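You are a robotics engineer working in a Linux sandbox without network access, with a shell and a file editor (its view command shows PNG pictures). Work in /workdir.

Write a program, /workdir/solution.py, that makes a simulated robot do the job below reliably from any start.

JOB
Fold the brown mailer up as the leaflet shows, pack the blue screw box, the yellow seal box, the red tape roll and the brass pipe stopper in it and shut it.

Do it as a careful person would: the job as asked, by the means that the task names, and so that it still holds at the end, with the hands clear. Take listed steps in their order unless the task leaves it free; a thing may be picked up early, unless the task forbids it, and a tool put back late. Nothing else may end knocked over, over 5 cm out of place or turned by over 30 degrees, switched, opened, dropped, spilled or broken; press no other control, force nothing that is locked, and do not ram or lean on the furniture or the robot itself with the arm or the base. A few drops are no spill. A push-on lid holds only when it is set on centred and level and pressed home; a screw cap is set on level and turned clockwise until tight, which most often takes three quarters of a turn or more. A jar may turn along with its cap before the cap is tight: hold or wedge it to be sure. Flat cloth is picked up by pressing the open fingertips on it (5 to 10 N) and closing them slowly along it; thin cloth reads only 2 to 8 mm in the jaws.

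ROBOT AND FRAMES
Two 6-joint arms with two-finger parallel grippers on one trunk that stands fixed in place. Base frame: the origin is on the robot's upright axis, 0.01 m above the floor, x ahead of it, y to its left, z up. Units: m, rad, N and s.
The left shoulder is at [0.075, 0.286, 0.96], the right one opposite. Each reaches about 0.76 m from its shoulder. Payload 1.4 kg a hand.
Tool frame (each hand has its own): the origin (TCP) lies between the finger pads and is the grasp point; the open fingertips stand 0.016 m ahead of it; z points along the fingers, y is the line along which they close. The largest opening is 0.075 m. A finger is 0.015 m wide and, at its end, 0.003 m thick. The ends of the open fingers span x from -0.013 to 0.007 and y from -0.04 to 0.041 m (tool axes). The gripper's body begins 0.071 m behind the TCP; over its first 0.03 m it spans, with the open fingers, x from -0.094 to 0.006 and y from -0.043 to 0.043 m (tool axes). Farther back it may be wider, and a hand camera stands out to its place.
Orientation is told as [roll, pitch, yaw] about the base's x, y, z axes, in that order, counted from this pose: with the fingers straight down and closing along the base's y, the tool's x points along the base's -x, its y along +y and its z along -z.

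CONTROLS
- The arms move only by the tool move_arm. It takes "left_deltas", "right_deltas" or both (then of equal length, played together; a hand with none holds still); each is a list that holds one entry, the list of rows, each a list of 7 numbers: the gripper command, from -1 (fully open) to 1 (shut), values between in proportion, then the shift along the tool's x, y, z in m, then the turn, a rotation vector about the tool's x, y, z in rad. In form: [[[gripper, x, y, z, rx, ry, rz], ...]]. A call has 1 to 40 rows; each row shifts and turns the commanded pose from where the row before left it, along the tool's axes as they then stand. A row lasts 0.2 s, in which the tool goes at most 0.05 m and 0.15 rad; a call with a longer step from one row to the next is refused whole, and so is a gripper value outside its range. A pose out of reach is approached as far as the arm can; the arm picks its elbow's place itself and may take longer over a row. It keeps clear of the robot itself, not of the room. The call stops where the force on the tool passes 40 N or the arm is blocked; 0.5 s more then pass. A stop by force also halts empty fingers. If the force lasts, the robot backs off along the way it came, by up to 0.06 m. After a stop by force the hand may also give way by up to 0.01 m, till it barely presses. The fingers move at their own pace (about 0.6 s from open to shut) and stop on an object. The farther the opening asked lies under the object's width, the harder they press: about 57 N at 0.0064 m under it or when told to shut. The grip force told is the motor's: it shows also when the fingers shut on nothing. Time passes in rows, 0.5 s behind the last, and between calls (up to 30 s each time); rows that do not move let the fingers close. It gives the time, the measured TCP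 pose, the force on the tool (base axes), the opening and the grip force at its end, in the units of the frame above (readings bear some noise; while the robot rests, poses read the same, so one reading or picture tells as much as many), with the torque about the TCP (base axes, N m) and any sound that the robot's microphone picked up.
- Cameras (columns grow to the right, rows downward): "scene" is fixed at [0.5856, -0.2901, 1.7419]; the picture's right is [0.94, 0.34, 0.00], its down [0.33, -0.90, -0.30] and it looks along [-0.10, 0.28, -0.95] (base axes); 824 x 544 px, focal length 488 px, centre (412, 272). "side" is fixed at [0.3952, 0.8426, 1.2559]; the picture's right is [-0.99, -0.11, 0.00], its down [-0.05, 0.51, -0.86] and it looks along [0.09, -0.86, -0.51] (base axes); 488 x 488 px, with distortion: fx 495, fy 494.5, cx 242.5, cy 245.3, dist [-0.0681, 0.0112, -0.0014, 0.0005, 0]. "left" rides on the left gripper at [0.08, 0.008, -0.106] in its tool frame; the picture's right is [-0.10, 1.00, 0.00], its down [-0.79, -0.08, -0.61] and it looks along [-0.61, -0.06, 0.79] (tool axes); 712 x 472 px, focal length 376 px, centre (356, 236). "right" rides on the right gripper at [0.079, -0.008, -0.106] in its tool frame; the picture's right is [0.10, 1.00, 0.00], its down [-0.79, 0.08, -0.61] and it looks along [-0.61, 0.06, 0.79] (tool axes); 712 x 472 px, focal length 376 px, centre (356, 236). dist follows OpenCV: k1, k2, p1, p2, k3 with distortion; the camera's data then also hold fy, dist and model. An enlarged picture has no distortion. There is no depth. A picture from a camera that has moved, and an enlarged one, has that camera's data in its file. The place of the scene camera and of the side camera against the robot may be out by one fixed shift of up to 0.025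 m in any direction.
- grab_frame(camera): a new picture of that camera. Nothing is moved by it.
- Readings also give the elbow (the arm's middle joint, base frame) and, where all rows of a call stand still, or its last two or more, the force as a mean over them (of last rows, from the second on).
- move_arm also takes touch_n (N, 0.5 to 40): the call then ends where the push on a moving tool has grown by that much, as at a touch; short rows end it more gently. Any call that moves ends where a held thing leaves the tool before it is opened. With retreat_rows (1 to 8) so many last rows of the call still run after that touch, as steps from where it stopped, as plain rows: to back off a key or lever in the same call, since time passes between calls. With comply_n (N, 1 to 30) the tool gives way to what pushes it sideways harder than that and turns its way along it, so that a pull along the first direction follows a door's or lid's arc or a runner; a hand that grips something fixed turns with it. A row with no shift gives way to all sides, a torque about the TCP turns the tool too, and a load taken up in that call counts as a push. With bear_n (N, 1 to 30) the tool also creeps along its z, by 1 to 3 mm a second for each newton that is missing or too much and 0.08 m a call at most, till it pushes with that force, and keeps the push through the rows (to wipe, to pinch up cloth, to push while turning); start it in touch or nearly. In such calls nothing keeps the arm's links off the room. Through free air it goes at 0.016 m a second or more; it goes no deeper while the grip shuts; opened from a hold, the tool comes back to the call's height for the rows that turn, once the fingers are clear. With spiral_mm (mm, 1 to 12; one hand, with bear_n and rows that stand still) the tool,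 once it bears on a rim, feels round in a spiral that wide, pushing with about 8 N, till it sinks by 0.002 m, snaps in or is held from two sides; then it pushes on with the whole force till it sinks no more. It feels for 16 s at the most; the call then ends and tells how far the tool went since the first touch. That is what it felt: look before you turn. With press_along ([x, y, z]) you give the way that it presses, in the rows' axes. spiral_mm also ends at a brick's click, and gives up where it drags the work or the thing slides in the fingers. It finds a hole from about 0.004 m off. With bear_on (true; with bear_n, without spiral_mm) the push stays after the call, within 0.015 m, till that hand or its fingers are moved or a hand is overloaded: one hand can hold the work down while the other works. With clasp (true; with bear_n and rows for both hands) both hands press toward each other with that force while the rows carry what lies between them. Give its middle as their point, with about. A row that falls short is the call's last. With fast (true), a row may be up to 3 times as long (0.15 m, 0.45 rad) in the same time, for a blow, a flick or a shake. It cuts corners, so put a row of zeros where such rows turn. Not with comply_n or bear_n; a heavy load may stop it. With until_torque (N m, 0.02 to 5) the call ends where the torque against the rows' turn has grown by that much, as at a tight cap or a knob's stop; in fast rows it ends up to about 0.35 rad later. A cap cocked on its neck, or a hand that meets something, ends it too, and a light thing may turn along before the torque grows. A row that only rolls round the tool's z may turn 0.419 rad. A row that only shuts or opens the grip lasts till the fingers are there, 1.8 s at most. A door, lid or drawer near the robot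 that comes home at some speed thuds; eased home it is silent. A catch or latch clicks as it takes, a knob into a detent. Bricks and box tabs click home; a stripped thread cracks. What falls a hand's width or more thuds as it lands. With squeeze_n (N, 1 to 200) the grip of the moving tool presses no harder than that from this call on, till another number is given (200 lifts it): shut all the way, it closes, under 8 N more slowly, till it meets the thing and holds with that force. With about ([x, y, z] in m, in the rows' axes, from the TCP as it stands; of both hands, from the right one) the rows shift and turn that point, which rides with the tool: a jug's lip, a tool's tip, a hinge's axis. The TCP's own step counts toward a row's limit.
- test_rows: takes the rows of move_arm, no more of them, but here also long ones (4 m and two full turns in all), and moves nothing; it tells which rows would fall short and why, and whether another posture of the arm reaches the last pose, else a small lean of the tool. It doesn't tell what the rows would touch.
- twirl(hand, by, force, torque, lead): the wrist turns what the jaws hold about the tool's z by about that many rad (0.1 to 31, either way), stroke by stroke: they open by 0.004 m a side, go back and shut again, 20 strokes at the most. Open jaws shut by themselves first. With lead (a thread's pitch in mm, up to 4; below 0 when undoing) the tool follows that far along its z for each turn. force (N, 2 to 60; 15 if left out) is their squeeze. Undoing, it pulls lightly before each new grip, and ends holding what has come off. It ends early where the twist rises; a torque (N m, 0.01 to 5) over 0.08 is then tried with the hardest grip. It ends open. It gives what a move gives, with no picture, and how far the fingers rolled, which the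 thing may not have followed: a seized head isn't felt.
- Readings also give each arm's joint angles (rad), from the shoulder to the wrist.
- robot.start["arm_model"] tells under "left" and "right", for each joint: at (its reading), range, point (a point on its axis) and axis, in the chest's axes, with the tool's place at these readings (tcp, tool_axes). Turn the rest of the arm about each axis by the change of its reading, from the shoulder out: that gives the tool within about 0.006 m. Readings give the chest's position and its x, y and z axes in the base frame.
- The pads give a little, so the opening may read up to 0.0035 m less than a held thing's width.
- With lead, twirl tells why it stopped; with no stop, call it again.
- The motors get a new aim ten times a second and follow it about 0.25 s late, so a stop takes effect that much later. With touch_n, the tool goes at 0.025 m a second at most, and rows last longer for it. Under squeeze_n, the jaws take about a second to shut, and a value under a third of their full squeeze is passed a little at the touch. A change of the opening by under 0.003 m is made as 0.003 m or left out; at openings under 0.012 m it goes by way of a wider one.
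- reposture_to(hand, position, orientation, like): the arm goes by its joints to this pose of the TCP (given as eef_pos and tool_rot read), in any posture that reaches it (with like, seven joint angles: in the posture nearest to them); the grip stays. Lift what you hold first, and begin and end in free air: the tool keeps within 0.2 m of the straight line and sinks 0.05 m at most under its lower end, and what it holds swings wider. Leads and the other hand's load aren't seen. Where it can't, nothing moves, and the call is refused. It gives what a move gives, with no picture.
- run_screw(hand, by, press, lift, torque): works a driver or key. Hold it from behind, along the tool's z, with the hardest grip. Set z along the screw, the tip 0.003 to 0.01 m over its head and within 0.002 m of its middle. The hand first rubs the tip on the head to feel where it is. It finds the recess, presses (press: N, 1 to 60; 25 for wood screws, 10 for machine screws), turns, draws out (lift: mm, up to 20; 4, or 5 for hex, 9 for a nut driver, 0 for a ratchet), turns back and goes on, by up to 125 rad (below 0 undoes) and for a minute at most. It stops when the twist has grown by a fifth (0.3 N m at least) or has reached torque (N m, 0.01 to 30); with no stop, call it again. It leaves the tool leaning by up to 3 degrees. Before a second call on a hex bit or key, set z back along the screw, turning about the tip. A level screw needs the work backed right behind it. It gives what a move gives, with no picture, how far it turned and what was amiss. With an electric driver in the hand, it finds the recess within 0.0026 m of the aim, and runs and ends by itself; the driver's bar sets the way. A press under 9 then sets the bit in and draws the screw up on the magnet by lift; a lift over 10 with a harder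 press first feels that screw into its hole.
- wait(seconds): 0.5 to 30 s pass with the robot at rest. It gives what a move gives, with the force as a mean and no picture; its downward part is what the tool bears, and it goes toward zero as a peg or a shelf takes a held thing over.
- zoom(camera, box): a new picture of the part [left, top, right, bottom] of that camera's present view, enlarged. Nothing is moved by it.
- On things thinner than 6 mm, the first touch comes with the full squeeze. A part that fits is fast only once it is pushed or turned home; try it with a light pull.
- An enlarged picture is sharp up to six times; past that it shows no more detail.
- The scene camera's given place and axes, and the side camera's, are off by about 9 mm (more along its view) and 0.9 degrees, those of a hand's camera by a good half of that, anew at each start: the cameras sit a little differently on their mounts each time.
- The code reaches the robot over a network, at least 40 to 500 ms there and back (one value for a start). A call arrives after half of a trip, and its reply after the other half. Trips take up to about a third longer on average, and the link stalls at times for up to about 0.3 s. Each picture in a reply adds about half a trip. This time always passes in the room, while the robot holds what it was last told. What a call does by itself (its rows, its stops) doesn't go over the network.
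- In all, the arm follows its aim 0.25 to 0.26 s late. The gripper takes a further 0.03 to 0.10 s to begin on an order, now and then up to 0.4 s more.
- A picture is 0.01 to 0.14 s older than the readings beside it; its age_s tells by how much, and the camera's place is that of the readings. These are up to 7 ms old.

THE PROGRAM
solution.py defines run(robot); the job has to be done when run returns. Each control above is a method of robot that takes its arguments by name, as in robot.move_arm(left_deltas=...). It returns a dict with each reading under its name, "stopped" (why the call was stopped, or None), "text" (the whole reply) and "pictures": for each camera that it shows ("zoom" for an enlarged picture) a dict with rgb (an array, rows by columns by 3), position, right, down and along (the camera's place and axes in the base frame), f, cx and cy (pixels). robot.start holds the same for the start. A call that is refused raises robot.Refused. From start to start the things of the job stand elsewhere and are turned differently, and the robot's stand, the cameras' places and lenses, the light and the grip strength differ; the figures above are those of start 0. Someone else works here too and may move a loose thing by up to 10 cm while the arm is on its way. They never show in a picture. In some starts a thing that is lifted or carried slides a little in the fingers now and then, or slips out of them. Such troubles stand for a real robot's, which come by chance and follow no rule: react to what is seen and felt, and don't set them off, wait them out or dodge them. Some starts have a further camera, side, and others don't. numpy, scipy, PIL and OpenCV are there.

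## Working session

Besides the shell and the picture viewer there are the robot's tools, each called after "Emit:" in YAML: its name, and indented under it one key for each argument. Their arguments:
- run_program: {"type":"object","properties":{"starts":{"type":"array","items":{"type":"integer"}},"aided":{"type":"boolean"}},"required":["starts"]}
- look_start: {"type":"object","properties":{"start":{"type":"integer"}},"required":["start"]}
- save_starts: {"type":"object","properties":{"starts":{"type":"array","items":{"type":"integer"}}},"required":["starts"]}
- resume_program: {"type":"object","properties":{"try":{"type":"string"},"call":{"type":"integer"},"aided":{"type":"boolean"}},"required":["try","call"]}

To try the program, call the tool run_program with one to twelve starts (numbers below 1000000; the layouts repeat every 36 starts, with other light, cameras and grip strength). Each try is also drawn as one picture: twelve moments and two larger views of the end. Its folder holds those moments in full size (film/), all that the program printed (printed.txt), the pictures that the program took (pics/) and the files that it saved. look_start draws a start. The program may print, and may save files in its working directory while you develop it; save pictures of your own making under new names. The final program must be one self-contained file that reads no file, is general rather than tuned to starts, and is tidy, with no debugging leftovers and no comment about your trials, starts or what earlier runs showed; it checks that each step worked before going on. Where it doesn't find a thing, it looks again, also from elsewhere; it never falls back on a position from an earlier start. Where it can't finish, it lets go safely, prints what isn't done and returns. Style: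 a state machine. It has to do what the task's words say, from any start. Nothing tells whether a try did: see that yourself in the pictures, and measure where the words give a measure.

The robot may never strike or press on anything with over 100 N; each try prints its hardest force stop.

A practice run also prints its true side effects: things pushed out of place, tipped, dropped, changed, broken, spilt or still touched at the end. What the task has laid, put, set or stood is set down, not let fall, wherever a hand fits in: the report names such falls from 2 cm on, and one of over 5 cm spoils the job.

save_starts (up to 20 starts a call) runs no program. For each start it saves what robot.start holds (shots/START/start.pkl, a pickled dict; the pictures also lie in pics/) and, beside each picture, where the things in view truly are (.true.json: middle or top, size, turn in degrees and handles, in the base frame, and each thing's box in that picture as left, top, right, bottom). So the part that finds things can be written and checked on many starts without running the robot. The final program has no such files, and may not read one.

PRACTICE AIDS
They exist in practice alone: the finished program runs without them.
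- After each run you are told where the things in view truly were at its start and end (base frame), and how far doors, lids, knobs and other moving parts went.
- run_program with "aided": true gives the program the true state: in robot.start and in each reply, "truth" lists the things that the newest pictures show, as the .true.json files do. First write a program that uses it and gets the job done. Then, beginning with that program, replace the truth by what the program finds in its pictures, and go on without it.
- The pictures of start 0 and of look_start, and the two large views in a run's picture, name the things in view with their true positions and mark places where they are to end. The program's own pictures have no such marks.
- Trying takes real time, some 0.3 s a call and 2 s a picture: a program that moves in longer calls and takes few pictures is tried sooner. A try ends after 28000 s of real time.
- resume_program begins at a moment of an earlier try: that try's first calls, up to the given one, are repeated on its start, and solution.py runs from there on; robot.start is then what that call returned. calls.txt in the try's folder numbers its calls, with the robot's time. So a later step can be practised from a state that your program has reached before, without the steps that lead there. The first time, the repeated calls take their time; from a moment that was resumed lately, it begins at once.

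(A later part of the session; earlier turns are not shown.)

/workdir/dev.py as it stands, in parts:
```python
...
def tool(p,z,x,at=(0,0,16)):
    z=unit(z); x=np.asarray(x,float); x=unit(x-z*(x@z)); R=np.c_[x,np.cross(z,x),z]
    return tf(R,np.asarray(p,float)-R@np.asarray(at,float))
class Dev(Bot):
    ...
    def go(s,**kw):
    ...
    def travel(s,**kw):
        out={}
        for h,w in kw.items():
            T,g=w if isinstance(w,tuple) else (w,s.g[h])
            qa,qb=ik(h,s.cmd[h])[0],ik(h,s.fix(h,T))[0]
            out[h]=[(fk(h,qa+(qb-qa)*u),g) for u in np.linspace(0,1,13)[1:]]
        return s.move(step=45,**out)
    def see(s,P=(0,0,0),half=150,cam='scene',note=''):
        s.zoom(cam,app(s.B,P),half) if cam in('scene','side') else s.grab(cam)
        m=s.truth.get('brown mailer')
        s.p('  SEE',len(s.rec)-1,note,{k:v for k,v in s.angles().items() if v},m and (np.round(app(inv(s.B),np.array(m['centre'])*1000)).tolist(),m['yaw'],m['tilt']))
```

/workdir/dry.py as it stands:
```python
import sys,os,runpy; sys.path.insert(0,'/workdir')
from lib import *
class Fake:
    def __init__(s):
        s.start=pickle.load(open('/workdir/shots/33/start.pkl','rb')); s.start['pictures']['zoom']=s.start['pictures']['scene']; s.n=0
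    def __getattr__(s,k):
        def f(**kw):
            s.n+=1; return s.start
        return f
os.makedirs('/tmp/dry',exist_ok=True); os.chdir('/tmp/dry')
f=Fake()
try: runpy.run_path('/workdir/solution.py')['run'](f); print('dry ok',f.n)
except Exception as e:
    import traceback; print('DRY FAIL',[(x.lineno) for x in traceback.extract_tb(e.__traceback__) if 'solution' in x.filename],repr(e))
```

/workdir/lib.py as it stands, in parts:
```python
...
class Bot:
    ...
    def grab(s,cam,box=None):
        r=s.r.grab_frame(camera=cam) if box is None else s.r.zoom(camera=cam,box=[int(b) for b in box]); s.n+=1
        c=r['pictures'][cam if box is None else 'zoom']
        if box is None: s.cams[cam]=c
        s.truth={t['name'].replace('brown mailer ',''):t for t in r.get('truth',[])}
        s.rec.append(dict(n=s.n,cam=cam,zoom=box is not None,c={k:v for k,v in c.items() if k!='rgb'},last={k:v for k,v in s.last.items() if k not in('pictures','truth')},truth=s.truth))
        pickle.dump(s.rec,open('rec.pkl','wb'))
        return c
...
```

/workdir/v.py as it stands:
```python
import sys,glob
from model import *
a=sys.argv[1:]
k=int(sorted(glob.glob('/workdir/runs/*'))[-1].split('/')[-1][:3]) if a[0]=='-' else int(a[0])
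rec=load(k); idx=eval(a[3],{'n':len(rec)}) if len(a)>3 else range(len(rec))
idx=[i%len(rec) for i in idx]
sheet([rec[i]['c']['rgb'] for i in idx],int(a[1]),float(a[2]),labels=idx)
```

Emit:
resume_program:
  try: "006_start33"
  call: 1
  aided: true

```text
start 33: the program ran to its end; ended at 128 s after 43 calls; force stops 0; side effects: order box is still touched; picture: runs/016_start33/film.png
truly, at the start (base frame, m): brown mailer middle [0.355, 0.037, 0.753], turned -67.0 degrees; blue screw box middle [0.567, -0.235, 0.764], turned 122.0 degrees; brown mailer inside top [0.359, 0.039, 0.755], turned -67.0 degrees; yellow seal box middle [0.546, -0.317, 0.764], turned 122.0 degrees; red tape roll middle [0.655, -0.261, 0.764], turned 118.0 degrees; brass pipe stopper middle [0.627, -0.192, 0.766], turned 118.0 degrees; brown mailer front wall middle [0.274, 0.002, 0.753], turned to 0.0 degrees (shut 90.0, open 0.0); brown mailer left front ear middle [0.23, 0.109, 0.753], turned to -0.0 degrees (shut 90.0, open 0.0); brown mailer left outer wall middle [0.306, 0.153, 0.753], turned to -0.0 degrees (shut 90.0, open 0.0); brown mailer left wall top middle [0.292, 0.186, 0.753], turned to 0.0 degrees (shut 90.0, open 0.0); brown mailer right front ear middle [0.32, -0.103, 0.753], turned to -0.0 degrees (shut 90.0, open 0.0); brown mailer back wall middle [0.438, 0.072, 0.753], turned to -0.0 degrees (shut 90.0, open 0.0); brown mailer left inner wall middle [0.279, 0.219, 0.753], turned to 0.0 degrees (shut 90.0, open 0.0); brown mailer left back ear middle [0.391, 0.177, 0.753], turned to 0.0 degrees (shut 90.0, open 0.0); brown mailer right outer wall middle [0.405, -0.079, 0.753], turned to -0.0 degrees (shut 90.0, open 0.0); brown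 mailer right inner wall middle [0.432, -0.145, 0.753], turned to 0.0 degrees (shut 90.0, open 0.0)
truly, at the end (base frame, m): brown mailer middle [0.356, 0.036, 0.753], turned -67.0 degrees; blue screw box middle [0.567, -0.235, 0.764], turned 122.0 degrees; brown mailer inside top [0.359, 0.038, 0.755], turned -67.0 degrees; yellow seal box middle [0.546, -0.317, 0.764], turned 122.0 degrees; red tape roll middle [0.655, -0.261, 0.764], turned 118.0 degrees; brass pipe stopper middle [0.627, -0.192, 0.766], turned 118.0 degrees; brown mailer right wall top middle [0.419, -0.113, 0.754], turned to -0.6 degrees (shut 90.0, open 0.0); brown mailer right outer wall middle [0.405, -0.08, 0.754], turned to 0.7 degrees (shut 90.0, open 0.0); brown mailer right inner wall middle [0.433, -0.145, 0.754], turned to -0.5 degrees (shut 90.0, open 0.0); brown mailer left outer wall middle [0.307, 0.152, 0.753], turned to 0.0 degrees (shut 90.0, open 0.0); brown mailer left wall top middle [0.293, 0.185, 0.753], turned to -0.0 degrees (shut 90.0, open 0.0); brown mailer left front ear middle [0.23, 0.108, 0.753], turned to 0.0 degrees (shut 90.0, open 0.0); brown mailer right back ear middle [0.481, -0.036, 0.753], turned to -0.0 degrees (shut 90.0, open 0.0); brown mailer left back ear middle [0.392, 0.176, 0.753], turned to 0.0 degrees (shut 90.0, open 0.0); brown mailer right front ear middle [0.32, -0.104, 0.753], turned to -0.0 degrees (shut 90.0, open 0.0); brown mailer left inner wall middle [0.279, 0.217, 0.753], turned to -0.0 degrees (shut 90.0, open 0.0)
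truly, parts that move: brown mailer front wall turns from 90 (shut) to 0 (open) degrees: 0 at the start, 0 to 0 on the way, 0 at the end; brown mailer left front ear turns from 90 (shut) to 0 (open) degrees: -0 at the start, -0 to -0 on the way, 0 at the end; brown mailer left outer wall turns from 90 (shut) to 0 (open) degrees: -0 at the start, -0 to -0 on the way, 0 at the end; brown mailer left wall top turns from 90 (shut) to 0 (open) degrees: 0 at the start, 0 to 0 on the way, -0 at the end; brown mailer right front ear turns from 90 (shut) to 0 (open) degrees: -0 at the start, -0 to -0 on the way, -0 at the end; brown mailer back wall turns from 90 (shut) to 0 (open) degrees: -0 at the start, -0 to -0 on the way, 0 at the end; brown mailer left inner wall turns from 90 (shut) to 0 (open) degrees: 0 at the start, 0 to 0 on the way, -0 at the end; brown mailer left back ear turns from 90 (shut) to 0 (open) degrees: 0 at the start, 0 to 0 on the way, 0 at the end
```

```bash
cd /workdir && ./lg
```

```text
1 l 9.8 err [2.2 0.1 2.1] F [1.7, -0.3, -0.3] 
2 l 11.2 err [ 9.6 -9.7 10.5] F [-2.0, 2.8, 27.7]  tip [-75.4 -3.6 0.1]
3 r 16.7 err [ 1.5 -2.1 0.5] F [-1.8, 0.0, -0.1] 
4 r 17.7 err [ 1.7 -1.9 1.6] F [0.6, -0.6, 0.8]  tip [244.3 0.7 11.2]
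5 r 20.1 err [ 5.8 -9.2 -0.1] F [3.0, -2.2, 2.9]  tip [231.2 1.4 -3.6]
6 r 22.7 err [ 6.6 -11.2 -2.6] F [0.4, -4.0, -0.1]  tip [227.1 1.2 25.2] SEE 1 20 {'riw': 7, 'row': 5, 'rwt': 8} ([0.0, 0.0, 0.0], -67.0, 0)
9 r 25.1 err [ 2.6 -3.5 -2. ] F [0.6, -0.4, -0.2]  tip [205. 0.8 40.1] SEE 3 32 {'row': 1, 'rwt': -1} ([0.0, 0.0, 0.0], -67.0, 0)
12 r 27.1 err [ 3.1 -1.3 0.1] F [-1.5, -0.9, 0.4]  tip [174.3 2.1 41.2] SEE 5 in {'row': 1, 'rwt': -1} ([0.0, 0.0, 0.0], -67.0, 0)
15 r 29.2 err [ 3.5 -1.5 0.7] F [0.0, -0.9, -0.2]  tip [137.9 2.6 37. ] SEE 7 45 {'row': 1, 'rwt': -1} ([0.0, 0.0, 0.0], -67.0, 0)
18 r 30.8 err [ 2.7 -1.8 -1.3] F [-1.1, -0.1, -0.7]  tip [126.8 1.7 44.1] SEE 8 held 60 {'row': 1, 'rwt': -1} ([0.0, 0.0, 0.0], -67.0, 0)
20 r 32.9 err [ 3.1 -1.5 -0.5] F [-2.6, -0.4, 0.3]  tip [149.3 2.2 14.8] SEE 9 off {'row': 1, 'rwt': -1} ([0.0, 0.0, 0.0], -67.0, 0) SEE 10 10s {'row': 1, 'rwt': -1} ([0.0, 0.0, 0.0], -67.0, 0)
23 r 46.2 err [ 2.5 -0.7 -0.4] F [1.7, 0.4, -0.4]  tip [98.5 1.9 53.4] SEE 11 held 90 {'row': 1, 'rwt': -1} ([0.0, 0.0, 0.0], -67.0, 0)
25 r 49.0 err [ 3.5 -1.7 -0.2] F [-1.7, 0.4, 0.9]  tip [149.7 2.5 15. ] SEE 12 off {'row': 1, 'rwt': -1} ([0.0, 0.0, 0.0], -67.0, 0) SEE 13 10s {'row': 1, 'rwt': -1} ([0.0, 0.0, 0.0], -67.0, 0)
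28 r 63.2 err [ 2.2 -1.7 -0.3] F [-0.9, -0.9, -0.3]  tip [71.6 1.2 47.5] SEE 14 held 120 {'row': 1, 'rwt': -1} ([0.0, 0.0, 0.0], -67.0, 0)
30 r 66.9 err [ 3.8 -1.6 0.7] F [-2.2, -0.3, 1.1]  tip [149.7 2.8 16. ] SEE 15 off {'row': 1, 'rwt': -1} ([1.0, 0.0, 0.0], -67.0, 0) SEE 16 10s {'row': 1, 'rwt': -1} ([1.0, 0.0, 0.0], -67.0, 0)
33 r 81.8 err [ 3.5 -1.2 0.7] F [-0.1, -0.9, -0.2]  tip [51. 2.6 29.7] SEE 17 held 150 {'row': 1} ([1.0, 0.0, 0.0], -67.0, 0)
35 r 86.2 err [ 3.6 -1.5 0.7] F [-1.3, -0.7, 0.2]  tip [149.5 2.7 16. ] SEE 18 off {'row': 1, 'rwt': -1} ([1.0, 0.0, 0.0], -67.0, 0) SEE 19 10s {'row': 1, 'rwt': -1} ([1.0, 0.0, 0.0], -67.0, 0) SEE 20 30s {'row': 1, 'rwt': -1} ([1.0, 0.0, 0.0], -67.0, 0)
```

```bash
cd /workdir && python3 v.py - 2 0.8 "[0,1,2,3]"
```

```text
(no output)
```

View /workdir/pics/m.png

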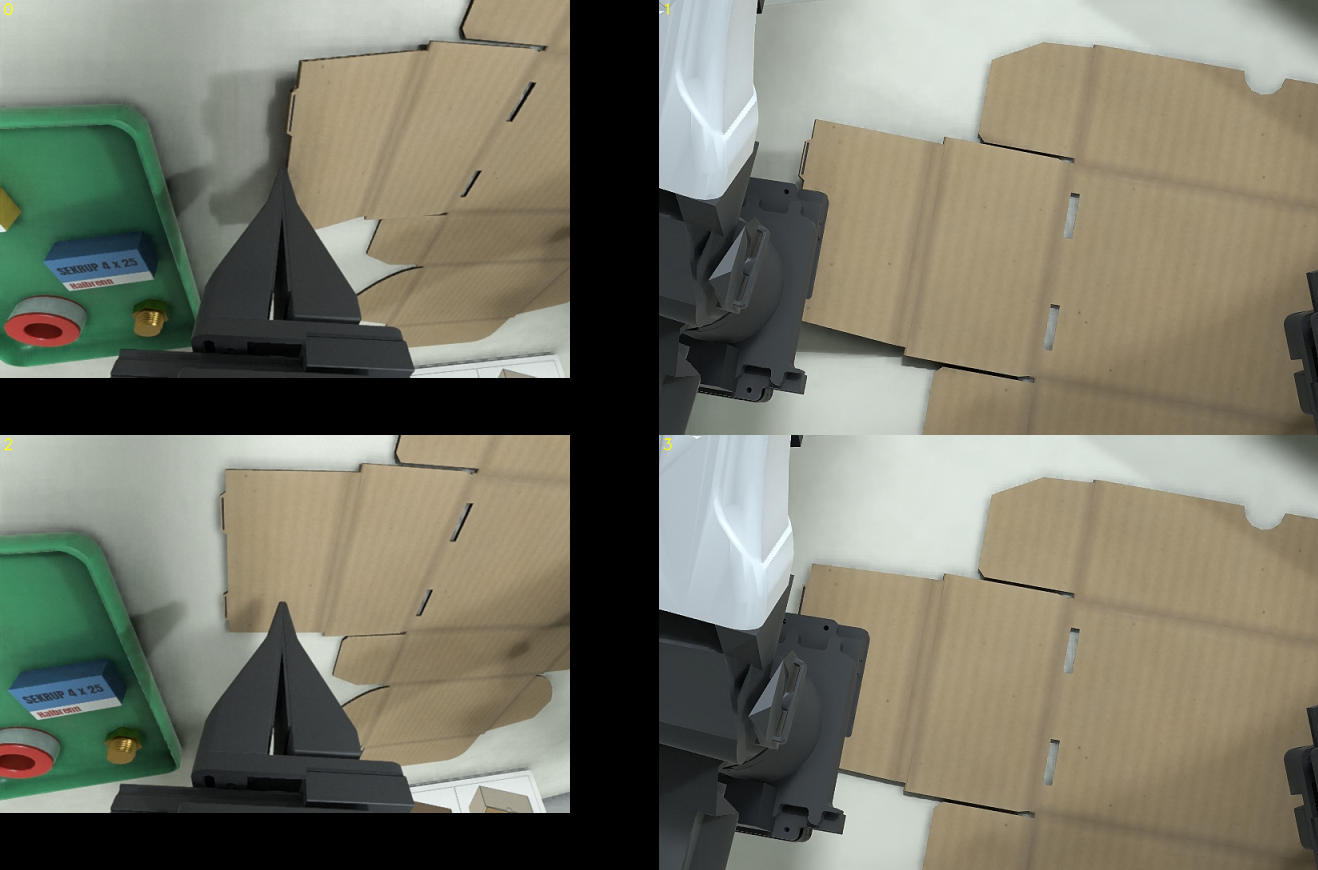

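```bash
cd /workdir && cat > solution.py <<'E'
import sys; sys.path.insert(0,'/workdir')
from dev import *
def run(robot):
    b=Dev(robot,33)
    L=lambda z:tool([-65,0,z],[0.3,0,-1],[-1,-.4,0])
    b.travel(left=(L(60),1)); b.go(left=[L(10),L(-5)])
    R=lambda x,z,t=10:tool([x,0,z],[-np.sin(t*D),0.0,-np.cos(t*D)],[0,-1,0],(0,-38,16))
    A=lambda c,r,a,t=10,o=0:R(c+r*np.cos(a*D)+o*np.sin(a*D),r*np.sin(a*D)-o*np.cos(a*D),t)
    S=lambda n:b.see((130,0,30),110,note=n)
    b.travel(right=(R(245,50,25),-1)); b.go(right=R(240,10,25))
    b.go(right=[R(234,-3,25),R(217,-3,25)],step=4)
    b.go(right=[R(216,3,28),R(215,8,40),R(213,12,60)],step=4,rs=0.05); b.grab('right'); S('scoop')
    b.go(right=[R(195,14,65)],step=4); b.grab('right'); S('in')
    b.go(right=[R(160,14,55),A(93.2,55,20,45,2)],step=8); b.grab('right'); S('in2')
    b.go(right=[(A(93.2,55,20,45,2),-1)])
    for top in (45,70,90,120,150):
        b.go(right=[A(93.2,55,a,45-max(0,a-110)*0.8,2) for a in np.linspace(20,top,6)],step=12); S(f'held {top}')
        b.go(right=[A(93.2,55,a,45-max(0,a-110)*0.8,2) for a in np.linspace(top,10,6)],step=12); S('off')
        robot.wait(seconds=10); S('10s')
        break
E
python3 dry.py
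```

```text
DRY FAIL [13] RuntimeError('reach right [  5.  76.  47.  91.  31. -38.] -0.02911273680683868 [193.44   0.    55.2 ]')
```

Emit:
resume_program:
  try: "006_start33"
  call: 1
  aided: true

```text
start 33: the program crashed; ended at 24 s after 8 calls; force stops 0; side effects: order box is still touched; order box right inner is still touched; picture: runs/017_start33/film.png
truly, at the start (base frame, m): brown mailer middle [0.355, 0.037, 0.753], turned -67.0 degrees; blue screw box middle [0.567, -0.235, 0.764], turned 122.0 degrees; brown mailer inside top [0.359, 0.039, 0.755], turned -67.0 degrees; yellow seal box middle [0.546, -0.317, 0.764], turned 122.0 degrees; red tape roll middle [0.655, -0.261, 0.764], turned 118.0 degrees; brass pipe stopper middle [0.627, -0.192, 0.766], turned 118.0 degrees; brown mailer front wall middle [0.274, 0.002, 0.753], turned to 0.0 degrees (shut 90.0, open 0.0); brown mailer left front ear middle [0.23, 0.109, 0.753], turned to -0.0 degrees (shut 90.0, open 0.0); brown mailer left outer wall middle [0.306, 0.153, 0.753], turned to -0.0 degrees (shut 90.0, open 0.0); brown mailer left wall top middle [0.292, 0.186, 0.753], turned to 0.0 degrees (shut 90.0, open 0.0); brown mailer right front ear middle [0.32, -0.103, 0.753], turned to -0.0 degrees (shut 90.0, open 0.0); brown mailer back wall middle [0.438, 0.072, 0.753], turned to -0.0 degrees (shut 90.0, open 0.0); brown mailer left inner wall middle [0.279, 0.219, 0.753], turned to 0.0 degrees (shut 90.0, open 0.0); brown mailer left back ear middle [0.391, 0.177, 0.753], turned to 0.0 degrees (shut 90.0, open 0.0); brown mailer right outer wall middle [0.405, -0.079, 0.753], turned to -0.0 degrees (shut 90.0, open 0.0); brown mailer right inner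 wall middle [0.432, -0.145, 0.753], turned to 0.0 degrees (shut 90.0, open 0.0)
truly, at the end (base frame, m): brown mailer middle [0.355, 0.037, 0.753], turned -67.0 degrees; blue screw box middle [0.567, -0.235, 0.764], turned 122.0 degrees; brown mailer inside top [0.359, 0.039, 0.755], turned -67.0 degrees; yellow seal box middle [0.546, -0.317, 0.764], turned 122.0 degrees; red tape roll middle [0.655, -0.261, 0.764], turned 118.0 degrees; brass pipe stopper middle [0.627, -0.192, 0.766], turned 118.0 degrees; brown mailer right inner wall middle [0.432, -0.144, 0.757], turned to 1.4 degrees (shut 90.0, open 0.0); brown mailer left outer wall middle [0.306, 0.153, 0.753], turned to 0.0 degrees (shut 90.0, open 0.0); brown mailer right wall top middle [0.419, -0.112, 0.755], turned to 1.6 degrees (shut 90.0, open 0.0); brown mailer left wall top middle [0.292, 0.186, 0.753], turned to -0.0 degrees (shut 90.0, open 0.0); brown mailer left back ear middle [0.391, 0.177, 0.753], turned to 0.0 degrees (shut 90.0, open 0.0); brown mailer left front ear middle [0.23, 0.109, 0.753], turned to 0.0 degrees (shut 90.0, open 0.0); brown mailer right outer wall middle [0.405, -0.079, 0.754], turned to 1.0 degrees (shut 90.0, open 0.0); brown mailer back wall middle [0.438, 0.072, 0.753], turned to 0.0 degrees (shut 90.0, open 0.0); brown mailer front wall middle [0.274, 0.002, 0.753], turned to 0.0 degrees (shut 90.0, open 0.0); brown mailer left inner wall middle [0.279, 0.219, 0.753], turned to -0.0 degrees (shut 90.0, open 0.0)
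truly, parts that move: brown mailer front wall turns from 90 (shut) to 0 (open) degrees: 0 at the start, 0 to 0 on the way, 0 at the end; brown mailer left front ear turns from 90 (shut) to 0 (open) degrees: -0 at the start, -0 to -0 on the way, 0 at the end; brown mailer left outer wall turns from 90 (shut) to 0 (open) degrees: -0 at the start, -0 to -0 on the way, 0 at the end; brown mailer left wall top turns from 90 (shut) to 0 (open) degrees: 0 at the start, 0 to 0 on the way, -0 at the end; brown mailer right front ear turns from 90 (shut) to 0 (open) degrees: -0 at the start, -0 to -0 on the way, -0 at the end; brown mailer back wall turns from 90 (shut) to 0 (open) degrees: -0 at the start, -0 to -0 on the way, 0 at the end; brown mailer left inner wall turns from 90 (shut) to 0 (open) degrees: 0 at the start, 0 to 0 on the way, -0 at the end; brown mailer left back ear turns from 90 (shut) to 0 (open) degrees: 0 at the start, 0 to 0 on the way, 0 at the end
Traceback (most recent call last):
  File "solution.py", line 13, in run
    b.go(right=[R(195,14,65)],step=4); b.grab('right'); S('in')
    ~~~~^^^^^^^^^^^^^^^^^^^^^^^^^^^^^
  File "/workdir/dev.py", line 56, in go
    kw[h]=[(s.fix(h,w[0]),w[1]) if isinstance(w,tuple) else s.fix(h,w) for w in v]
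                                                            ~~~~~^^^^^
  File "/workdir/dev.py", line 43, in fix
    if m<0.02: raise RuntimeError(f'reach {h} {np.round(q/D)} {m} {T[:3,3]}')
               ^^^^^^^^^^^^^^^^^^^^^^^^^^^^^^^^^^^^^^^^^^^^^^^^^^^^^^^^^^^^^^
RuntimeError: reach right [  5.  76.  47.  91.  31. -38.] -0.02911273680683868 [193.44   0.    55.2 ]
```

```bash
cd /workdir && ./lg; python3 v.py - 3 0.6 "[0,2,4,1,5,6]"
```

```text
1 l 9.8 err [ 1.7 -0.1 2.4] F [1.0, 0.1, 0.2] 
2 l 11.1 err [ 0.8 -0.7 6.4] F [-2.3, 1.6, 17.5]  tip [-64. 0.4 1.3]
3 r 16.5 err [ 1.5 -1.8 -0. ] F [0.0, 0.1, 0.7] w 0.0749 0.1 
4 r 17.5 err [ 1.9 -1.9 1.4] F [1.6, 0.4, 0.4] w 0.0749 0.0  tip [207.9 0.9 27.4]
5 r 19.9 err [ 5.2 -9.7 -1.5] F [1.9, -5.1, 4.6] w 0.0749 0.0  tip [194. 0.6 11.3]
6 r 23.3 err [ 4.1 -11.9 -10.3] F [-0.7, -5.4, 0.0] w 0.0749 0.3  tip [207.1 -1.6 33.7] SEE 1 scoop {'riw': 1, 'row': 1, 'rwt': 2} ([-0.0, -0.0, 0.0], -67.0, 0)
```

View /workdir/pics/m.png

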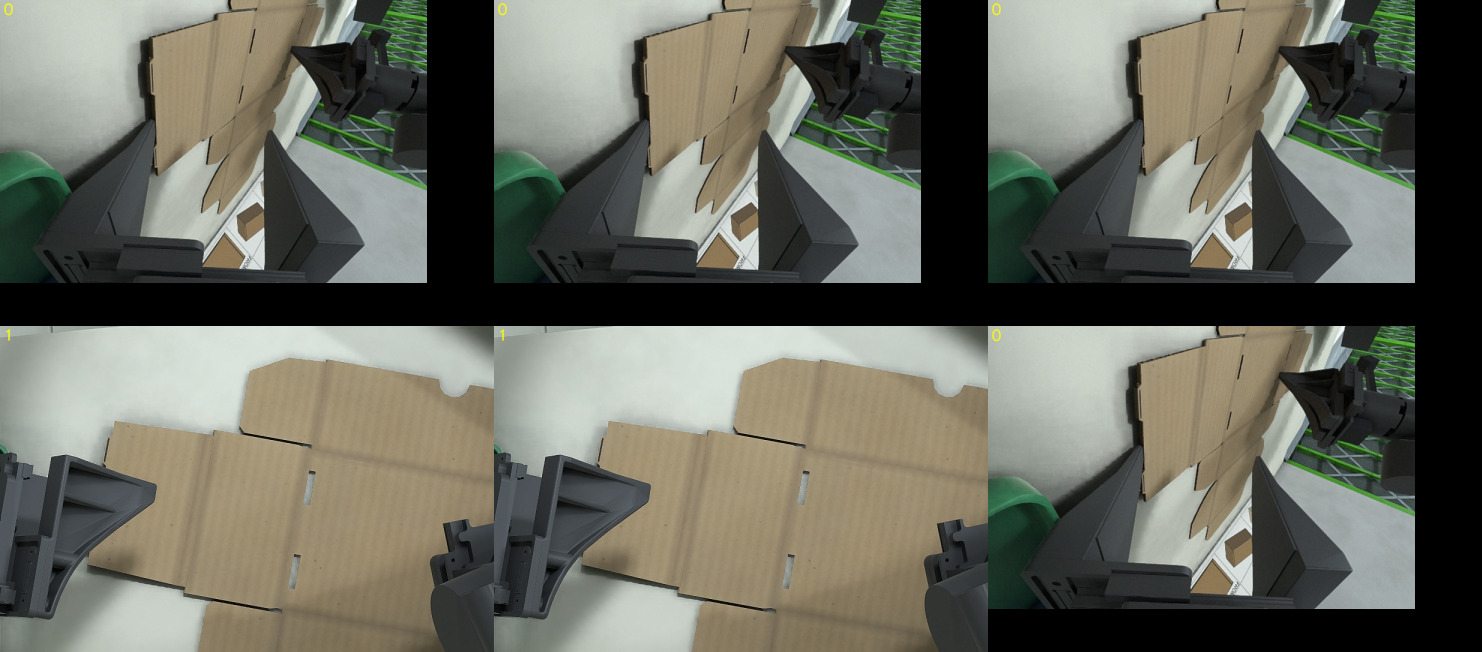

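```bash
cd /workdir
cat > solution.py <<'E'
import sys; sys.path.insert(0,'/workdir')
from dev import *
def run(robot):
    b=Dev(robot,33); h='left'
    G=lambda a,half,z=1.5:tool([-50,-51.5,z],[0,-np.sin(a*D),-np.cos(a*D)],[-1,0,0],(0,half,16))
    S=lambda n:b.see((0,-60,0),120,note=n)
    b.travel(left=(G(-2.3,37.5,60),-1)); b.go(left=G(-2.3,37.5,8))
    b.go(left=G(-2.3,37.5,-6),step=4)
    b.go(left=[(G(-2.3,36,-6),1)]*4,squeeze_n=10); S('sq')
    for a in (2,6,12,20,30,45):
        w=b.last['left_width']*1000
        if w<60: return
        b.go(left=G(a,w/2,-6-a*0.15),step=4,rs=0.04); b.grab(h); S(str(a))
    b.go(left=[(G(a,37.5,-10),-1)]*2); S('open')
    b.go(left=[G(a,37.5,-4) for a in (35,25,15,0)],step=6); S('back'); b.grab(h)
    robot.wait(seconds=10); S('10s')
E
python3 dry.py
```

```text
dry ok 30
```

Emit:
resume_program:
  try: "006_start33"
  call: 1
  aided: true

```text
start 33: the program ran to its end; ended at 22 s after 20 calls; force stops 0; side effects: none; picture: runs/018_start33/film.png
truly, at the start (base frame, m): brown mailer middle [0.355, 0.037, 0.753], turned -67.0 degrees; blue screw box middle [0.567, -0.235, 0.764], turned 122.0 degrees; brown mailer inside top [0.359, 0.039, 0.755], turned -67.0 degrees; yellow seal box middle [0.546, -0.317, 0.764], turned 122.0 degrees; red tape roll middle [0.655, -0.261, 0.764], turned 118.0 degrees; brass pipe stopper middle [0.627, -0.192, 0.766], turned 118.0 degrees; brown mailer front wall middle [0.274, 0.002, 0.753], turned to 0.0 degrees (shut 90.0, open 0.0); brown mailer left front ear middle [0.23, 0.109, 0.753], turned to -0.0 degrees (shut 90.0, open 0.0); brown mailer left outer wall middle [0.306, 0.153, 0.753], turned to -0.0 degrees (shut 90.0, open 0.0);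 brown mailer left wall top middle [0.292, 0.186, 0.753], turned to 0.0 degrees (shut 90.0, open 0.0); brown mailer right front ear middle [0.32, -0.103, 0.753], turned to -0.0 degrees (shut 90.0, open 0.0); brown mailer back wall middle [0.438, 0.072, 0.753], turned to -0.0 degrees (shut 90.0, open 0.0); brown mailer left inner wall middle [0.279, 0.219, 0.753], turned to 0.0 degrees (shut 90.0, open 0.0); brown mailer left back ear middle [0.391, 0.177, 0.753], turned to 0.0 degrees (shut 90.0, open 0.0); brown mailer right outer wall middle [0.405, -0.079, 0.753], turned to -0.0 degrees (shut 90.0, open 0.0); brown mailer right inner wall middle [0.432, -0.145, 0.753], turned to 0.0 degrees (shut 90.0, open 0.0)
truly, at the end (base frame, m): brown mailer middle [0.354, 0.037, 0.753], turned -67.0 degrees; blue screw box middle [0.567, -0.235, 0.764], turned 122.0 degrees; brown mailer inside top [0.357, 0.039, 0.755], turned -67.0 degrees; yellow seal box middle [0.546, -0.317, 0.764], turned 122.0 degrees; red tape roll middle [0.655, -0.261, 0.764], turned 118.0 degrees; brass pipe stopper middle [0.627, -0.192, 0.766], turned 118.0 degrees; brown mailer front wall middle [0.272, 0.002, 0.756], turned to 5.2 degrees (shut 90.0, open 0.0); brown mailer left front ear middle [0.228, 0.108, 0.756], turned to 0.0 degrees (shut 90.0, open 0.0); brown mailer left outer wall middle [0.304, 0.153, 0.753], turned to 0.0 degrees (shut 90.0, open 0.0); brown mailer left wall top middle [0.29, 0.186, 0.753], turned to -0.0 degrees (shut 90.0, open 0.0); brown mailer left inner wall middle [0.276, 0.218, 0.753], turned to -0.0 degrees (shut 90.0, open 0.0); brown mailer back wall middle [0.436, 0.072, 0.753], turned to -0.0 degrees (shut 90.0, open 0.0); brown mailer right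 front ear middle [0.319, -0.103, 0.756], turned to 0.0 degrees (shut 90.0, open 0.0); brown mailer left back ear middle [0.389, 0.177, 0.753], turned to 0.0 degrees (shut 90.0, open 0.0); brown mailer right outer wall middle [0.404, -0.079, 0.753], turned to 0.0 degrees (shut 90.0, open 0.0); brown mailer right wall top middle [0.418, -0.112, 0.753], turned to -0.0 degrees (shut 90.0, open 0.0)
truly, parts that move: brown mailer front wall turns from 90 (shut) to 0 (open) degrees: 0 at the start, 0 to 23.5 on the way, 5.2 at the end; brown mailer left front ear turns from 90 (shut) to 0 (open) degrees: -0 at the start, -0 to -0 on the way, 0 at the end; brown mailer left outer wall turns from 90 (shut) to 0 (open) degrees: -0 at the start, -0 to 0.1 on the way, 0 at the end; brown mailer left wall top turns from 90 (shut) to 0 (open) degrees: 0 at the start, 0 to 0 on the way, -0 at the end; brown mailer right front ear turns from 90 (shut) to 0 (open) degrees: -0 at the start, -0 to -0 on the way, 0 at the end; brown mailer back wall turns from 90 (shut) to 0 (open) degrees: -0 at the start, -0 to -0 on the way, -0 at the end; brown mailer left inner wall turns from 90 (shut) to 0 (open) degrees: 0 at the start, 0 to 0 on the way, -0 at the end; brown mailer left back ear turns from 90 (shut) to 0 (open) degrees: 0 at the start, 0 to 0 on the way, 0 at the end
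```

```bash
cd /workdir && ./lg
```

```text
1 l 9.8 err [ 2.7 -0.2 1.9] F [0.9, 0.1, 0.2] w 0.0749 0.1 
2 l 10.9 err [ 3.2 -1.2 2.4] F [-0.8, -0.5, -0.3] w 0.0749 0.1  tip [-47.7 -86.6 8.9]
3 l 12.3 err [ 2.4 -1. 7.2] F [1.2, 0.0, 16.1] w 0.0749 0.0  tip [-48.3 -87.3 -0.4]
4 l 13.7 err [ 1.3 -1.4 7.1] F [-2.1, -2.4, 13.8] w 0.0707 7.8  tip [-48.4 -87. -0.4] SEE 0 sq {} ([-0.0, -0.0, 0.0], -67.0, 0)
6 l 14.9 err [ 0.9 -1.3 7.2] F [-3.4, -3.5, 16.1] w 0.0707 6.4  tip [-48.6 -86.6 2.1] SEE 2 2 {'fw': 4} ([-0.0, -0.0, 0.0], -67.0, 0)
9 l 16.2 err [ 0.9 -1.1 7.6] F [-3.0, -1.9, 15.3] w 0.0707 5.8  tip [-48.8 -86.3 4.3] SEE 4 6 {'fw': 9} ([-0.0, -0.0, 0.0], -67.0, 0)
12 l 17.7 err [-0.3 -1. 8. ] F [-2.2, -2.1, 15.1] w 0.0661 8.3  tip [-49.3 -86.8 7.6] SEE 6 12 {'fw': 14} ([0.0, 0.0, 0.0], -67.0, 0)
15 l 19.5 err [-1.3 -1.3 10. ] F [-0.8, -0.9, 16.2] w 0.0657 6.2  tip [-49.5 -84.6 12.4] SEE 8 20 {'fw': 24} ([0.0, 0.0, 0.0], -67.0, 0)
18 l 21.6 err [-1.6 0.3 7.5] F [-0.1, 1.2, 3.6] w 0.0433 0.1  tip [-51. -81.6 13.6] SEE 10 30 {'fw': 5} ([-1.0, -1.0, 0.0], -67.0, 0)
```

```bash
cd /workdir && cat > solution.py <<'E'
import sys; sys.path.insert(0,'/workdir')
from dev import *
def run(robot):
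    b=Dev(robot,33); h='left'
    G=lambda a,half,z=1.5:tool([-50,-51.5,z],[0,-np.sin(a*D),-np.cos(a*D)],[-1,0,0],(0,half,16))
    S=lambda n:b.see((0,-60,0),120,note=n)
    b.travel(left=(G(-2.3,37.5,60),-1)); b.go(left=G(-2.3,37.5,8))
    for top in (26,45):
        b.go(left=G(-2.3,37.5,-6),step=4)
        b.go(left=[(G(-2.3,36,-6),1)]*4,squeeze_n=12); S('sq')
        w=b.last['left_width']*1000
        b.go(left=[G(a,w/2-a*0.08,-6-a*0.1) for a in range(2,top+1,3)],step=4,rs=0.06); S(str(top))
        b.go(left=[(G(top,37.5,-8),-1)]*2); S('open')
        b.go(left=[G(a,37.5,-4) for a in np.linspace(top,0,5)],step=6); S('back')
    L=lambda z:tool([-75,35,z],[0.5,0,-1],[-1,0,0],(5,0,16))
    b.go(left=[G(0,37.5,80),(L(60),1),L(10),L(-4)])
    R=lambda y,z,t=20:tool([55,y,z],[-.3,np.sin(t*D),-np.cos(t*D)],[1,0,0])
    A=lambda r,a,o=0:R(-56.5-r*np.cos(a*D)-o*np.sin(a*D),r*np.sin(a*D)-o*np.cos(a*D))
    b.travel(right=(R(-135,70),1)); b.go(right=[R(-130,14),R(-112,16)],step=8)
    b.go(right=[R(-100,30),A(52,60,4)],step=5); S('60')
    for top in (70,90,110,130,150,170):
        b.go(right=[A(52,a,4) for a in range(60,top+1,5)],step=8); S(f'held {top}')
        b.go(right=[A(52,a,4) for a in range(top,44,-5)]); S('off')
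        robot.wait(seconds=10); S('10s')
    robot.wait(seconds=30); S('30s')
E
python3 dry.py
```

```text
dry ok 63
```

Emit:
resume_program:
  try: "006_start33"
  call: 1
  aided: true

```text
start 33: the program ran to its end; ended at 187 s after 63 calls; force stops 0; side effects: order box is still touched; picture: runs/019_start33/film.png
truly, at the start (base frame, m): brown mailer middle [0.355, 0.037, 0.753], turned -67.0 degrees; blue screw box middle [0.567, -0.235, 0.764], turned 122.0 degrees; brown mailer inside top [0.359, 0.039, 0.755], turned -67.0 degrees; yellow seal box middle [0.546, -0.317, 0.764], turned 122.0 degrees; red tape roll middle [0.655, -0.261, 0.764], turned 118.0 degrees; brass pipe stopper middle [0.627, -0.192, 0.766], turned 118.0 degrees; brown mailer front wall middle [0.274, 0.002, 0.753], turned to 0.0 degrees (shut 90.0, open 0.0); brown mailer left front ear middle [0.23, 0.109, 0.753], turned to -0.0 degrees (shut 90.0, open 0.0); brown mailer left outer wall middle [0.306, 0.153, 0.753], turned to -0.0 degrees (shut 90.0, open 0.0); brown mailer left wall top middle [0.292, 0.186, 0.753], turned to 0.0 degrees (shut 90.0, open 0.0); brown mailer right front ear middle [0.32, -0.103, 0.753], turned to -0.0 degrees (shut 90.0, open 0.0); brown mailer back wall middle [0.438, 0.072, 0.753], turned to -0.0 degrees (shut 90.0, open 0.0); brown mailer left inner wall middle [0.279, 0.219, 0.753], turned to 0.0 degrees (shut 90.0, open 0.0); brown mailer left back ear middle [0.391, 0.177, 0.753], turned to 0.0 degrees (shut 90.0, open 0.0); brown mailer right outer wall middle [0.405, -0.079, 0.753], turned to -0.0 degrees (shut 90.0, open 0.0); brown mailer right inner wall middle [0.432, -0.145, 0.753], turned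 to 0.0 degrees (shut 90.0, open 0.0)
truly, at the end (base frame, m): brown mailer middle [0.367, 0.036, 0.753], turned -61.0 degrees; blue screw box middle [0.567, -0.235, 0.764], turned 122.0 degrees; brown mailer inside top [0.37, 0.038, 0.755], turned -61.0 degrees; yellow seal box middle [0.546, -0.317, 0.764], turned 122.0 degrees; red tape roll middle [0.655, -0.261, 0.764], turned 118.0 degrees; brass pipe stopper middle [0.627, -0.192, 0.766], turned 118.0 degrees; brown mailer front wall middle [0.291, -0.005, 0.766], turned to 22.8 degrees (shut 90.0, open 0.0); brown mailer left back ear middle [0.388, 0.179, 0.753], turned to 0.0 degrees (shut 90.0, open 0.0); brown mailer left outer wall middle [0.306, 0.147, 0.753], turned to 0.2 degrees (shut 90.0, open 0.0); brown mailer right front ear middle [0.347, -0.105, 0.765], turned to -0.0 degrees (shut 90.0, open 0.0); brown mailer back wall middle [0.445, 0.079, 0.753], turned to 0.0 degrees (shut 90.0, open 0.0); brown mailer left wall top middle [0.289, 0.178, 0.754], turned to -0.0 degrees (shut 90.0, open 0.0); brown mailer left front ear middle [0.237, 0.096, 0.765], turned to 0.0 degrees (shut 90.0, open 0.0); brown mailer left inner wall middle [0.272, 0.209, 0.754], turned to -0.0 degrees (shut 90.0, open 0.0); brown mailer left lid wing middle [0.471, 0.214, 0.753], turned to 0.0 degrees (shut 90.0, open 0.0); brown mailer right outer wall middle [0.427, -0.074, 0.753], turned to 0.0 degrees (shut 90.0, open 0.0)
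truly, parts that move: brown mailer front wall turns from 90 (shut) to 0 (open) degrees: 0 at the start, 0 to 52.5 on the way, 22.8 at the end; brown mailer left front ear turns from 90 (shut) to 0 (open) degrees: -0 at the start, -0 to -0 on the way, 0 at the end; brown mailer left outer wall turns from 90 (shut) to 0 (open) degrees: -0 at the start, -0 to 0.2 on the way, 0.2 at the end; brown mailer left wall top turns from 90 (shut) to 0 (open) degrees: 0 at the start, 0 to 0 on the way, -0 at the end; brown mailer right front ear turns from 90 (shut) to 0 (open) degrees: -0 at the start, -0 to -0 on the way, -0 at the end; brown mailer back wall turns from 90 (shut) to 0 (open) degrees: -0 at the start, -0 to 1.5 on the way, 0 at the end; brown mailer left inner wall turns from 90 (shut) to 0 (open) degrees: 0 at the start, 0 to 0 on the way, -0 at the end; brown mailer left back ear turns from 90 (shut) to 0 (open) degrees: 0 at the start, 0 to 0 on the way, 0 at the end
```

```bash
cd /workdir && ./lg | sed -E 's/\(\[[^)]*\)//g'
```

```text
1 l 9.9 err [ 2.1 -0.3 2.4] F [0.9, 0.1, 0.2] w 0.0749 0.1 
2 l 10.9 err [ 2.9 -1.1 2.2] F [-0.4, -0.8, 1.0] w 0.0749 0.1  tip [-47.9 -86.8 8.7]
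3 l 12.4 err [ 1.5 -0.6 7.3] F [1.1, 0.7, 16.1] w 0.0749 0.0  tip [-49. -88. -0.3]
4 l 13.8 err [ 0.9 -0.7 7.1] F [-1.7, -3.6, 15.6] w 0.0711 8.8  tip [-49.2 -87.1 -0.4] SEE 0 sq {} 
6 l 16.6 err [-0.5 -0.6 8. ] F [2.4, 0.1, 11.3] w 0.0555 0.1  tip [-49.6 -82.6 14.1] SEE 1 26 {'fw': 5} 
8 l 17.8 err [-4.4 -2.8 10.2] F [1.6, -0.9, 13.8] w 0.0745 0.1  tip [-49. -90.9 18.8] SEE 2 open {'fw': 5} 
10 l 19.5 err [-4.6 -2.9 6.9] F [-3.1, -3.9, 11.5] w 0.0745 0.1  tip [-49.3 -94.8 2.8] SEE 3 back {'fw': 5} 
12 l 20.5 err [-4.4 -2.9 7.9] F [-5.0, -4.3, 17.6] w 0.0745 0.2  tip [-49.3 -94.6 0.3]
13 l 21.9 err [-2.2 -1.8 7.5] F [-3.0, -3.6, 15.4] w 0.0646 14.7  tip [-49.5 -90.5 0. ] SEE 4 sq {'fw': 5} 
15 l 25.9 err [-7.7 -1. 14.6] F [-2.6, 0.1, 7.3] w 0.0597 7.7  tip [-52.1 -80.3 24.7] SEE 5 45 {'fw': 52} 
17 l 27.1 err [-5.5 -1.1 11.5] F [1.1, -1.3, 4.6] w 0.0745 0.0  tip [-51.1 -84. 30.5] SEE 6 open {'fw': 22} 
19 l 29.8 err [-4. -1.1 6.3] F [-3.4, -4.2, 14.8] w 0.0745 0.0  tip [-50.7 -93.5 2.3] SEE 7 back {'fw': 22} 
21 l 32.8 err [ 3.1 -0.6 4.7] F [-2.0, 2.5, 14.0] w 0.0448 0.7  tip [-69. 37.6 2.8]
22 r 40.7 err [ 1.5 -1.1 0.4] F [-0.9, -1.0, 0.2] 
23 r 43.5 err [-1.4 -2.7 0.5] F [-1.7, -1.2, 0.9]  tip [ 57. -114.8 16.4]
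24 r 45.7 err [ -6.3 -11.3 -3.9] F [-0.8, -2.0, -1.8]  tip [ 63.3 -97.1 39.1] SEE 8 60 {'bw': 1, 'fw': 40} 
26 r 47.1 err [ -6.7 -14.8 -4.4] F [-2.3, -3.3, -1.1]  tip [ 66.4 -91.1 43.1] SEE 9 held 70 {'bw': 2, 'fw': 44} 
28 r 49.1 err [ 3.2 -1.1 2.6] F [0.0, 0.4, 0.5]  tip [ 57.5 -93.8 36.4] SEE 10 off {'fw': 23}  SEE 11 10s {'fw': 23} 
31 r 62.2 err [ 2.6 -0.2 2.8] F [-0.2, -0.4, 0.2]  tip [ 56.3 -58.4 54.7] SEE 12 held 90 {'fw': 23} 
33 r 65.0 err [1.8 0.4 3.4] F [0.6, 0.1, 0.0]  tip [ 55.5 -94.6 37.2] SEE 13 off {'fw': 23}  SEE 14 10s {'fw': 23} 
36 r 79.0 err [ 2.2 -0.8 2.7] F [-0.5, -0.3, -0.2]  tip [ 56.6 -41. 52.8] SEE 15 held 110 {'fw': 23} 
38 r 82.6 err [ 1.2 -0.6 2.4] F [1.0, 0.3, -0.7]  tip [ 56.1 -95.5 36.2] SEE 16 off {'fw': 23}  SEE 17 10s {'fw': 23} 
41 r 97.3 err [ 1.7 -1. 2.8] F [0.0, -0.6, 0.0]  tip [ 56.6 -25.2 45.1] SEE 18 held 130 {'fw': 23} 
43 r 101.7 err [ 1.5 -0.2 3.1] F [1.3, 0.3, 1.0]  tip [ 55.9 -95. 36.9] SEE 19 off {'fw': 23}  SEE 20 10s {'fw': 23} 
46 r 117.3 err [ 1.3 -2.4 2.1] F [-1.2, -0.2, 0.5]  tip [ 57.9 -13.4 31.5] SEE 21 held 150 {'fw': 23} 
48 r 122.5 err [ 1.9 -0.9 3. ] F [0.3, 0.3, 1.1]  tip [ 56.7 -95. 36.8] SEE 22 off {'fw': 23}  SEE 23 10s {'fw': 23} 
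51 r 138.9 err [ 0.6 -2.1 3.5] F [-0.8, -0.1, 0.4]  tip [57.2 -6.5 16.3] SEE 24 held 170 {'fw': 23} 
53 r 144.9 err [ 1.6 -0.4 2.9] F [1.0, 0.3, 0.7]  tip [ 56.1 -95. 36.7] SEE 25 off {'fw': 23}  SEE 26 10s {'fw': 23}  SEE 27 30s {'fw': 23} 
```

```bash
cd /workdir
cat > solution.py <<'E'
import sys; sys.path.insert(0,'/workdir')
from dev import *
def run(robot):
    b=Dev(robot,33); h='left'
    G=lambda a,half,z=1.5:tool([-40,-51.5,z],[0,-np.sin(a*D),-np.cos(a*D)],[-1,0,0],(0,half,16))
    S=lambda n:b.see((0,-60,0),120,note=n)
    b.travel(left=(G(-2.3,37.5,60),-1)); b.go(left=G(-2.3,37.5,8))
    for top in (23,53):
        b.go(left=G(-2.3,37.5,-6),step=4)
        b.go(left=[(G(-2.3,36,-6),1)]*4,squeeze_n=12)
        w=b.last['left_width']*1000
        b.go(left=[G(a,w/2-a*0.08,-6-a*0.1) for a in range(2,top+1,3)],step=4,rs=0.06); S(str(top))
        b.go(left=[(G(top,37.5,-8),-1)]*2)
        b.go(left=[G(a,37.5,8) for a in np.linspace(top,0,5)],step=10); S('back')
    P=lambda a,r=30,dz=0:tool([-40,-56.5-r*np.cos(a*D),r*np.sin(a*D)+dz],[0,np.cos(a*D),-np.sin(a*D)],[-1,0,0])
    O=lambda y,z,w:(tool([-40,y,z],[0,.707,-.707],[-1,0,0],(0,-w/2,16)),1-2*w/75)
    b.go(left=[G(0,37.5,50),O(-135,40,40),O(-120,6,40),O(-92,5,40)],step=10); b.grab(h); S('under')
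    b.go(left=[O(-88,12,25),O(-82,20,10),(P(45,32),1),P(45,32),P(45,32),P(45,32)],squeeze_n=30); b.grab(h); S('pinch')
    at=45
    for top,back in ((75,40),(90,50),(110,65),(130,80),(145,90)):
        b.go(left=[(P(a,32,-3),1) for a in np.linspace(at,top,10)],step=8); S(f'held {top}')
        b.go(left=[P(a,32,-2) for a in np.linspace(top,back,8)]+[(P(back,32),0.2)]*3,step=8); S('off'); at=back
        b.go(left=[(P(back,32),1)]*4)
E
python3 dry.py
```

```text
DRY FAIL [21] RuntimeError('reach left [ 28.  77.  49.  96.  50. -54.] -0.14291499995748436 [-40.   -17.18  24.53]')
```

```bash
cd /workdir && sed -i 's/\[0,np.cos(a\*D),-np.sin(a\*D)\]/[0.35,np.cos(a*D),-np.sin(a*D)]/; s/\[0,.707,-.707\]/[0.35,.707,-.707]/; s/O(-120,6,40),O(-92,5,40)/O(-120,7,40),O(-92,6,40)/' solution.py && python3 dry.py
```

```text
dry ok 47
```

Emit:
resume_program:
  try: "006_start33"
  call: 1
  aided: true

```text
start 33: the program ran to its end; ended at 79 s after 47 calls; force stops 0; side effects: none; picture: runs/020_start33/film.png
truly, at the start (base frame, m): brown mailer middle [0.355, 0.037, 0.753], turned -67.0 degrees; blue screw box middle [0.567, -0.235, 0.764], turned 122.0 degrees; brown mailer inside top [0.359, 0.039, 0.755], turned -67.0 degrees; yellow seal box middle [0.546, -0.317, 0.764], turned 122.0 degrees; red tape roll middle [0.655, -0.261, 0.764], turned 118.0 degrees; brass pipe stopper middle [0.627, -0.192, 0.766], turned 118.0 degrees; brown mailer front wall middle [0.274, 0.002, 0.753], turned to 0.0 degrees (shut 90.0, open 0.0); brown mailer left front ear middle [0.23, 0.109, 0.753], turned to -0.0 degrees (shut 90.0, open 0.0); brown mailer left outer wall middle [0.306, 0.153, 0.753], turned to -0.0 degrees (shut 90.0, open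 0.0); brown mailer left wall top middle [0.292, 0.186, 0.753], turned to 0.0 degrees (shut 90.0, open 0.0); brown mailer right front ear middle [0.32, -0.103, 0.753], turned to -0.0 degrees (shut 90.0, open 0.0); brown mailer back wall middle [0.438, 0.072, 0.753], turned to -0.0 degrees (shut 90.0, open 0.0); brown mailer left inner wall middle [0.279, 0.219, 0.753], turned to 0.0 degrees (shut 90.0, open 0.0); brown mailer left back ear middle [0.391, 0.177, 0.753], turned to 0.0 degrees (shut 90.0, open 0.0); brown mailer right outer wall middle [0.405, -0.079, 0.753], turned to -0.0 degrees (shut 90.0, open 0.0); brown mailer right inner wall middle [0.432, -0.145, 0.753], turned to 0.0 degrees (shut 90.0, open 0.0)
truly, at the end (base frame, m): brown mailer middle [0.354, 0.037, 0.753], turned -67.0 degrees; blue screw box middle [0.567, -0.235, 0.764], turned 122.0 degrees; brown mailer inside top [0.358, 0.039, 0.755], turned -67.0 degrees; yellow seal box middle [0.546, -0.317, 0.764], turned 122.0 degrees; red tape roll middle [0.655, -0.261, 0.764], turned 118.0 degrees; brass pipe stopper middle [0.627, -0.192, 0.766], turned 118.0 degrees; brown mailer front wall middle [0.272, 0.003, 0.757], turned to 5.8 degrees (shut 90.0, open 0.0); brown mailer left front ear middle [0.229, 0.11, 0.757], turned to -0.0 degrees (shut 90.0, open 0.0); brown mailer left outer wall middle [0.305, 0.154, 0.753], turned to 0.0 degrees (shut 90.0, open 0.0); brown mailer left wall top middle [0.291, 0.187, 0.753], turned to 0.0 degrees (shut 90.0, open 0.0); brown mailer right front ear middle [0.318, -0.103, 0.757], turned to 0.0 degrees (shut 90.0, open 0.0); brown mailer back wall middle [0.436, 0.072, 0.753], turned to -0.0 degrees (shut 90.0, open 0.0); brown mailer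 left inner wall middle [0.278, 0.219, 0.753], turned to 0.0 degrees (shut 90.0, open 0.0); brown mailer left back ear middle [0.39, 0.177, 0.753], turned to 0.0 degrees (shut 90.0, open 0.0); brown mailer right outer wall middle [0.403, -0.079, 0.753], turned to 0.0 degrees (shut 90.0, open 0.0); brown mailer right wall top middle [0.417, -0.112, 0.753], turned to -0.0 degrees (shut 90.0, open 0.0)
truly, parts that move: brown mailer front wall turns from 90 (shut) to 0 (open) degrees: 0 at the start, 0 to 5.8 on the way, 5.8 at the end; brown mailer left front ear turns from 90 (shut) to 0 (open) degrees: -0 at the start, -0 to -0 on the way, -0 at the end; brown mailer left outer wall turns from 90 (shut) to 0 (open) degrees: -0 at the start, -0 to -0 on the way, 0 at the end; brown mailer left wall top turns from 90 (shut) to 0 (open) degrees: 0 at the start, 0 to 0 on the way, 0 at the end; brown mailer right front ear turns from 90 (shut) to 0 (open) degrees: -0 at the start, -0 to -0 on the way, 0 at the end; brown mailer back wall turns from 90 (shut) to 0 (open) degrees: -0 at the start, -0 to -0 on the way, -0 at the end; brown mailer left inner wall turns from 90 (shut) to 0 (open) degrees: 0 at the start, 0 to 0 on the way, 0 at the end; brown mailer left back ear turns from 90 (shut) to 0 (open) degrees: 0 at the start, 0 to 0 on the way, 0 at the end
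```

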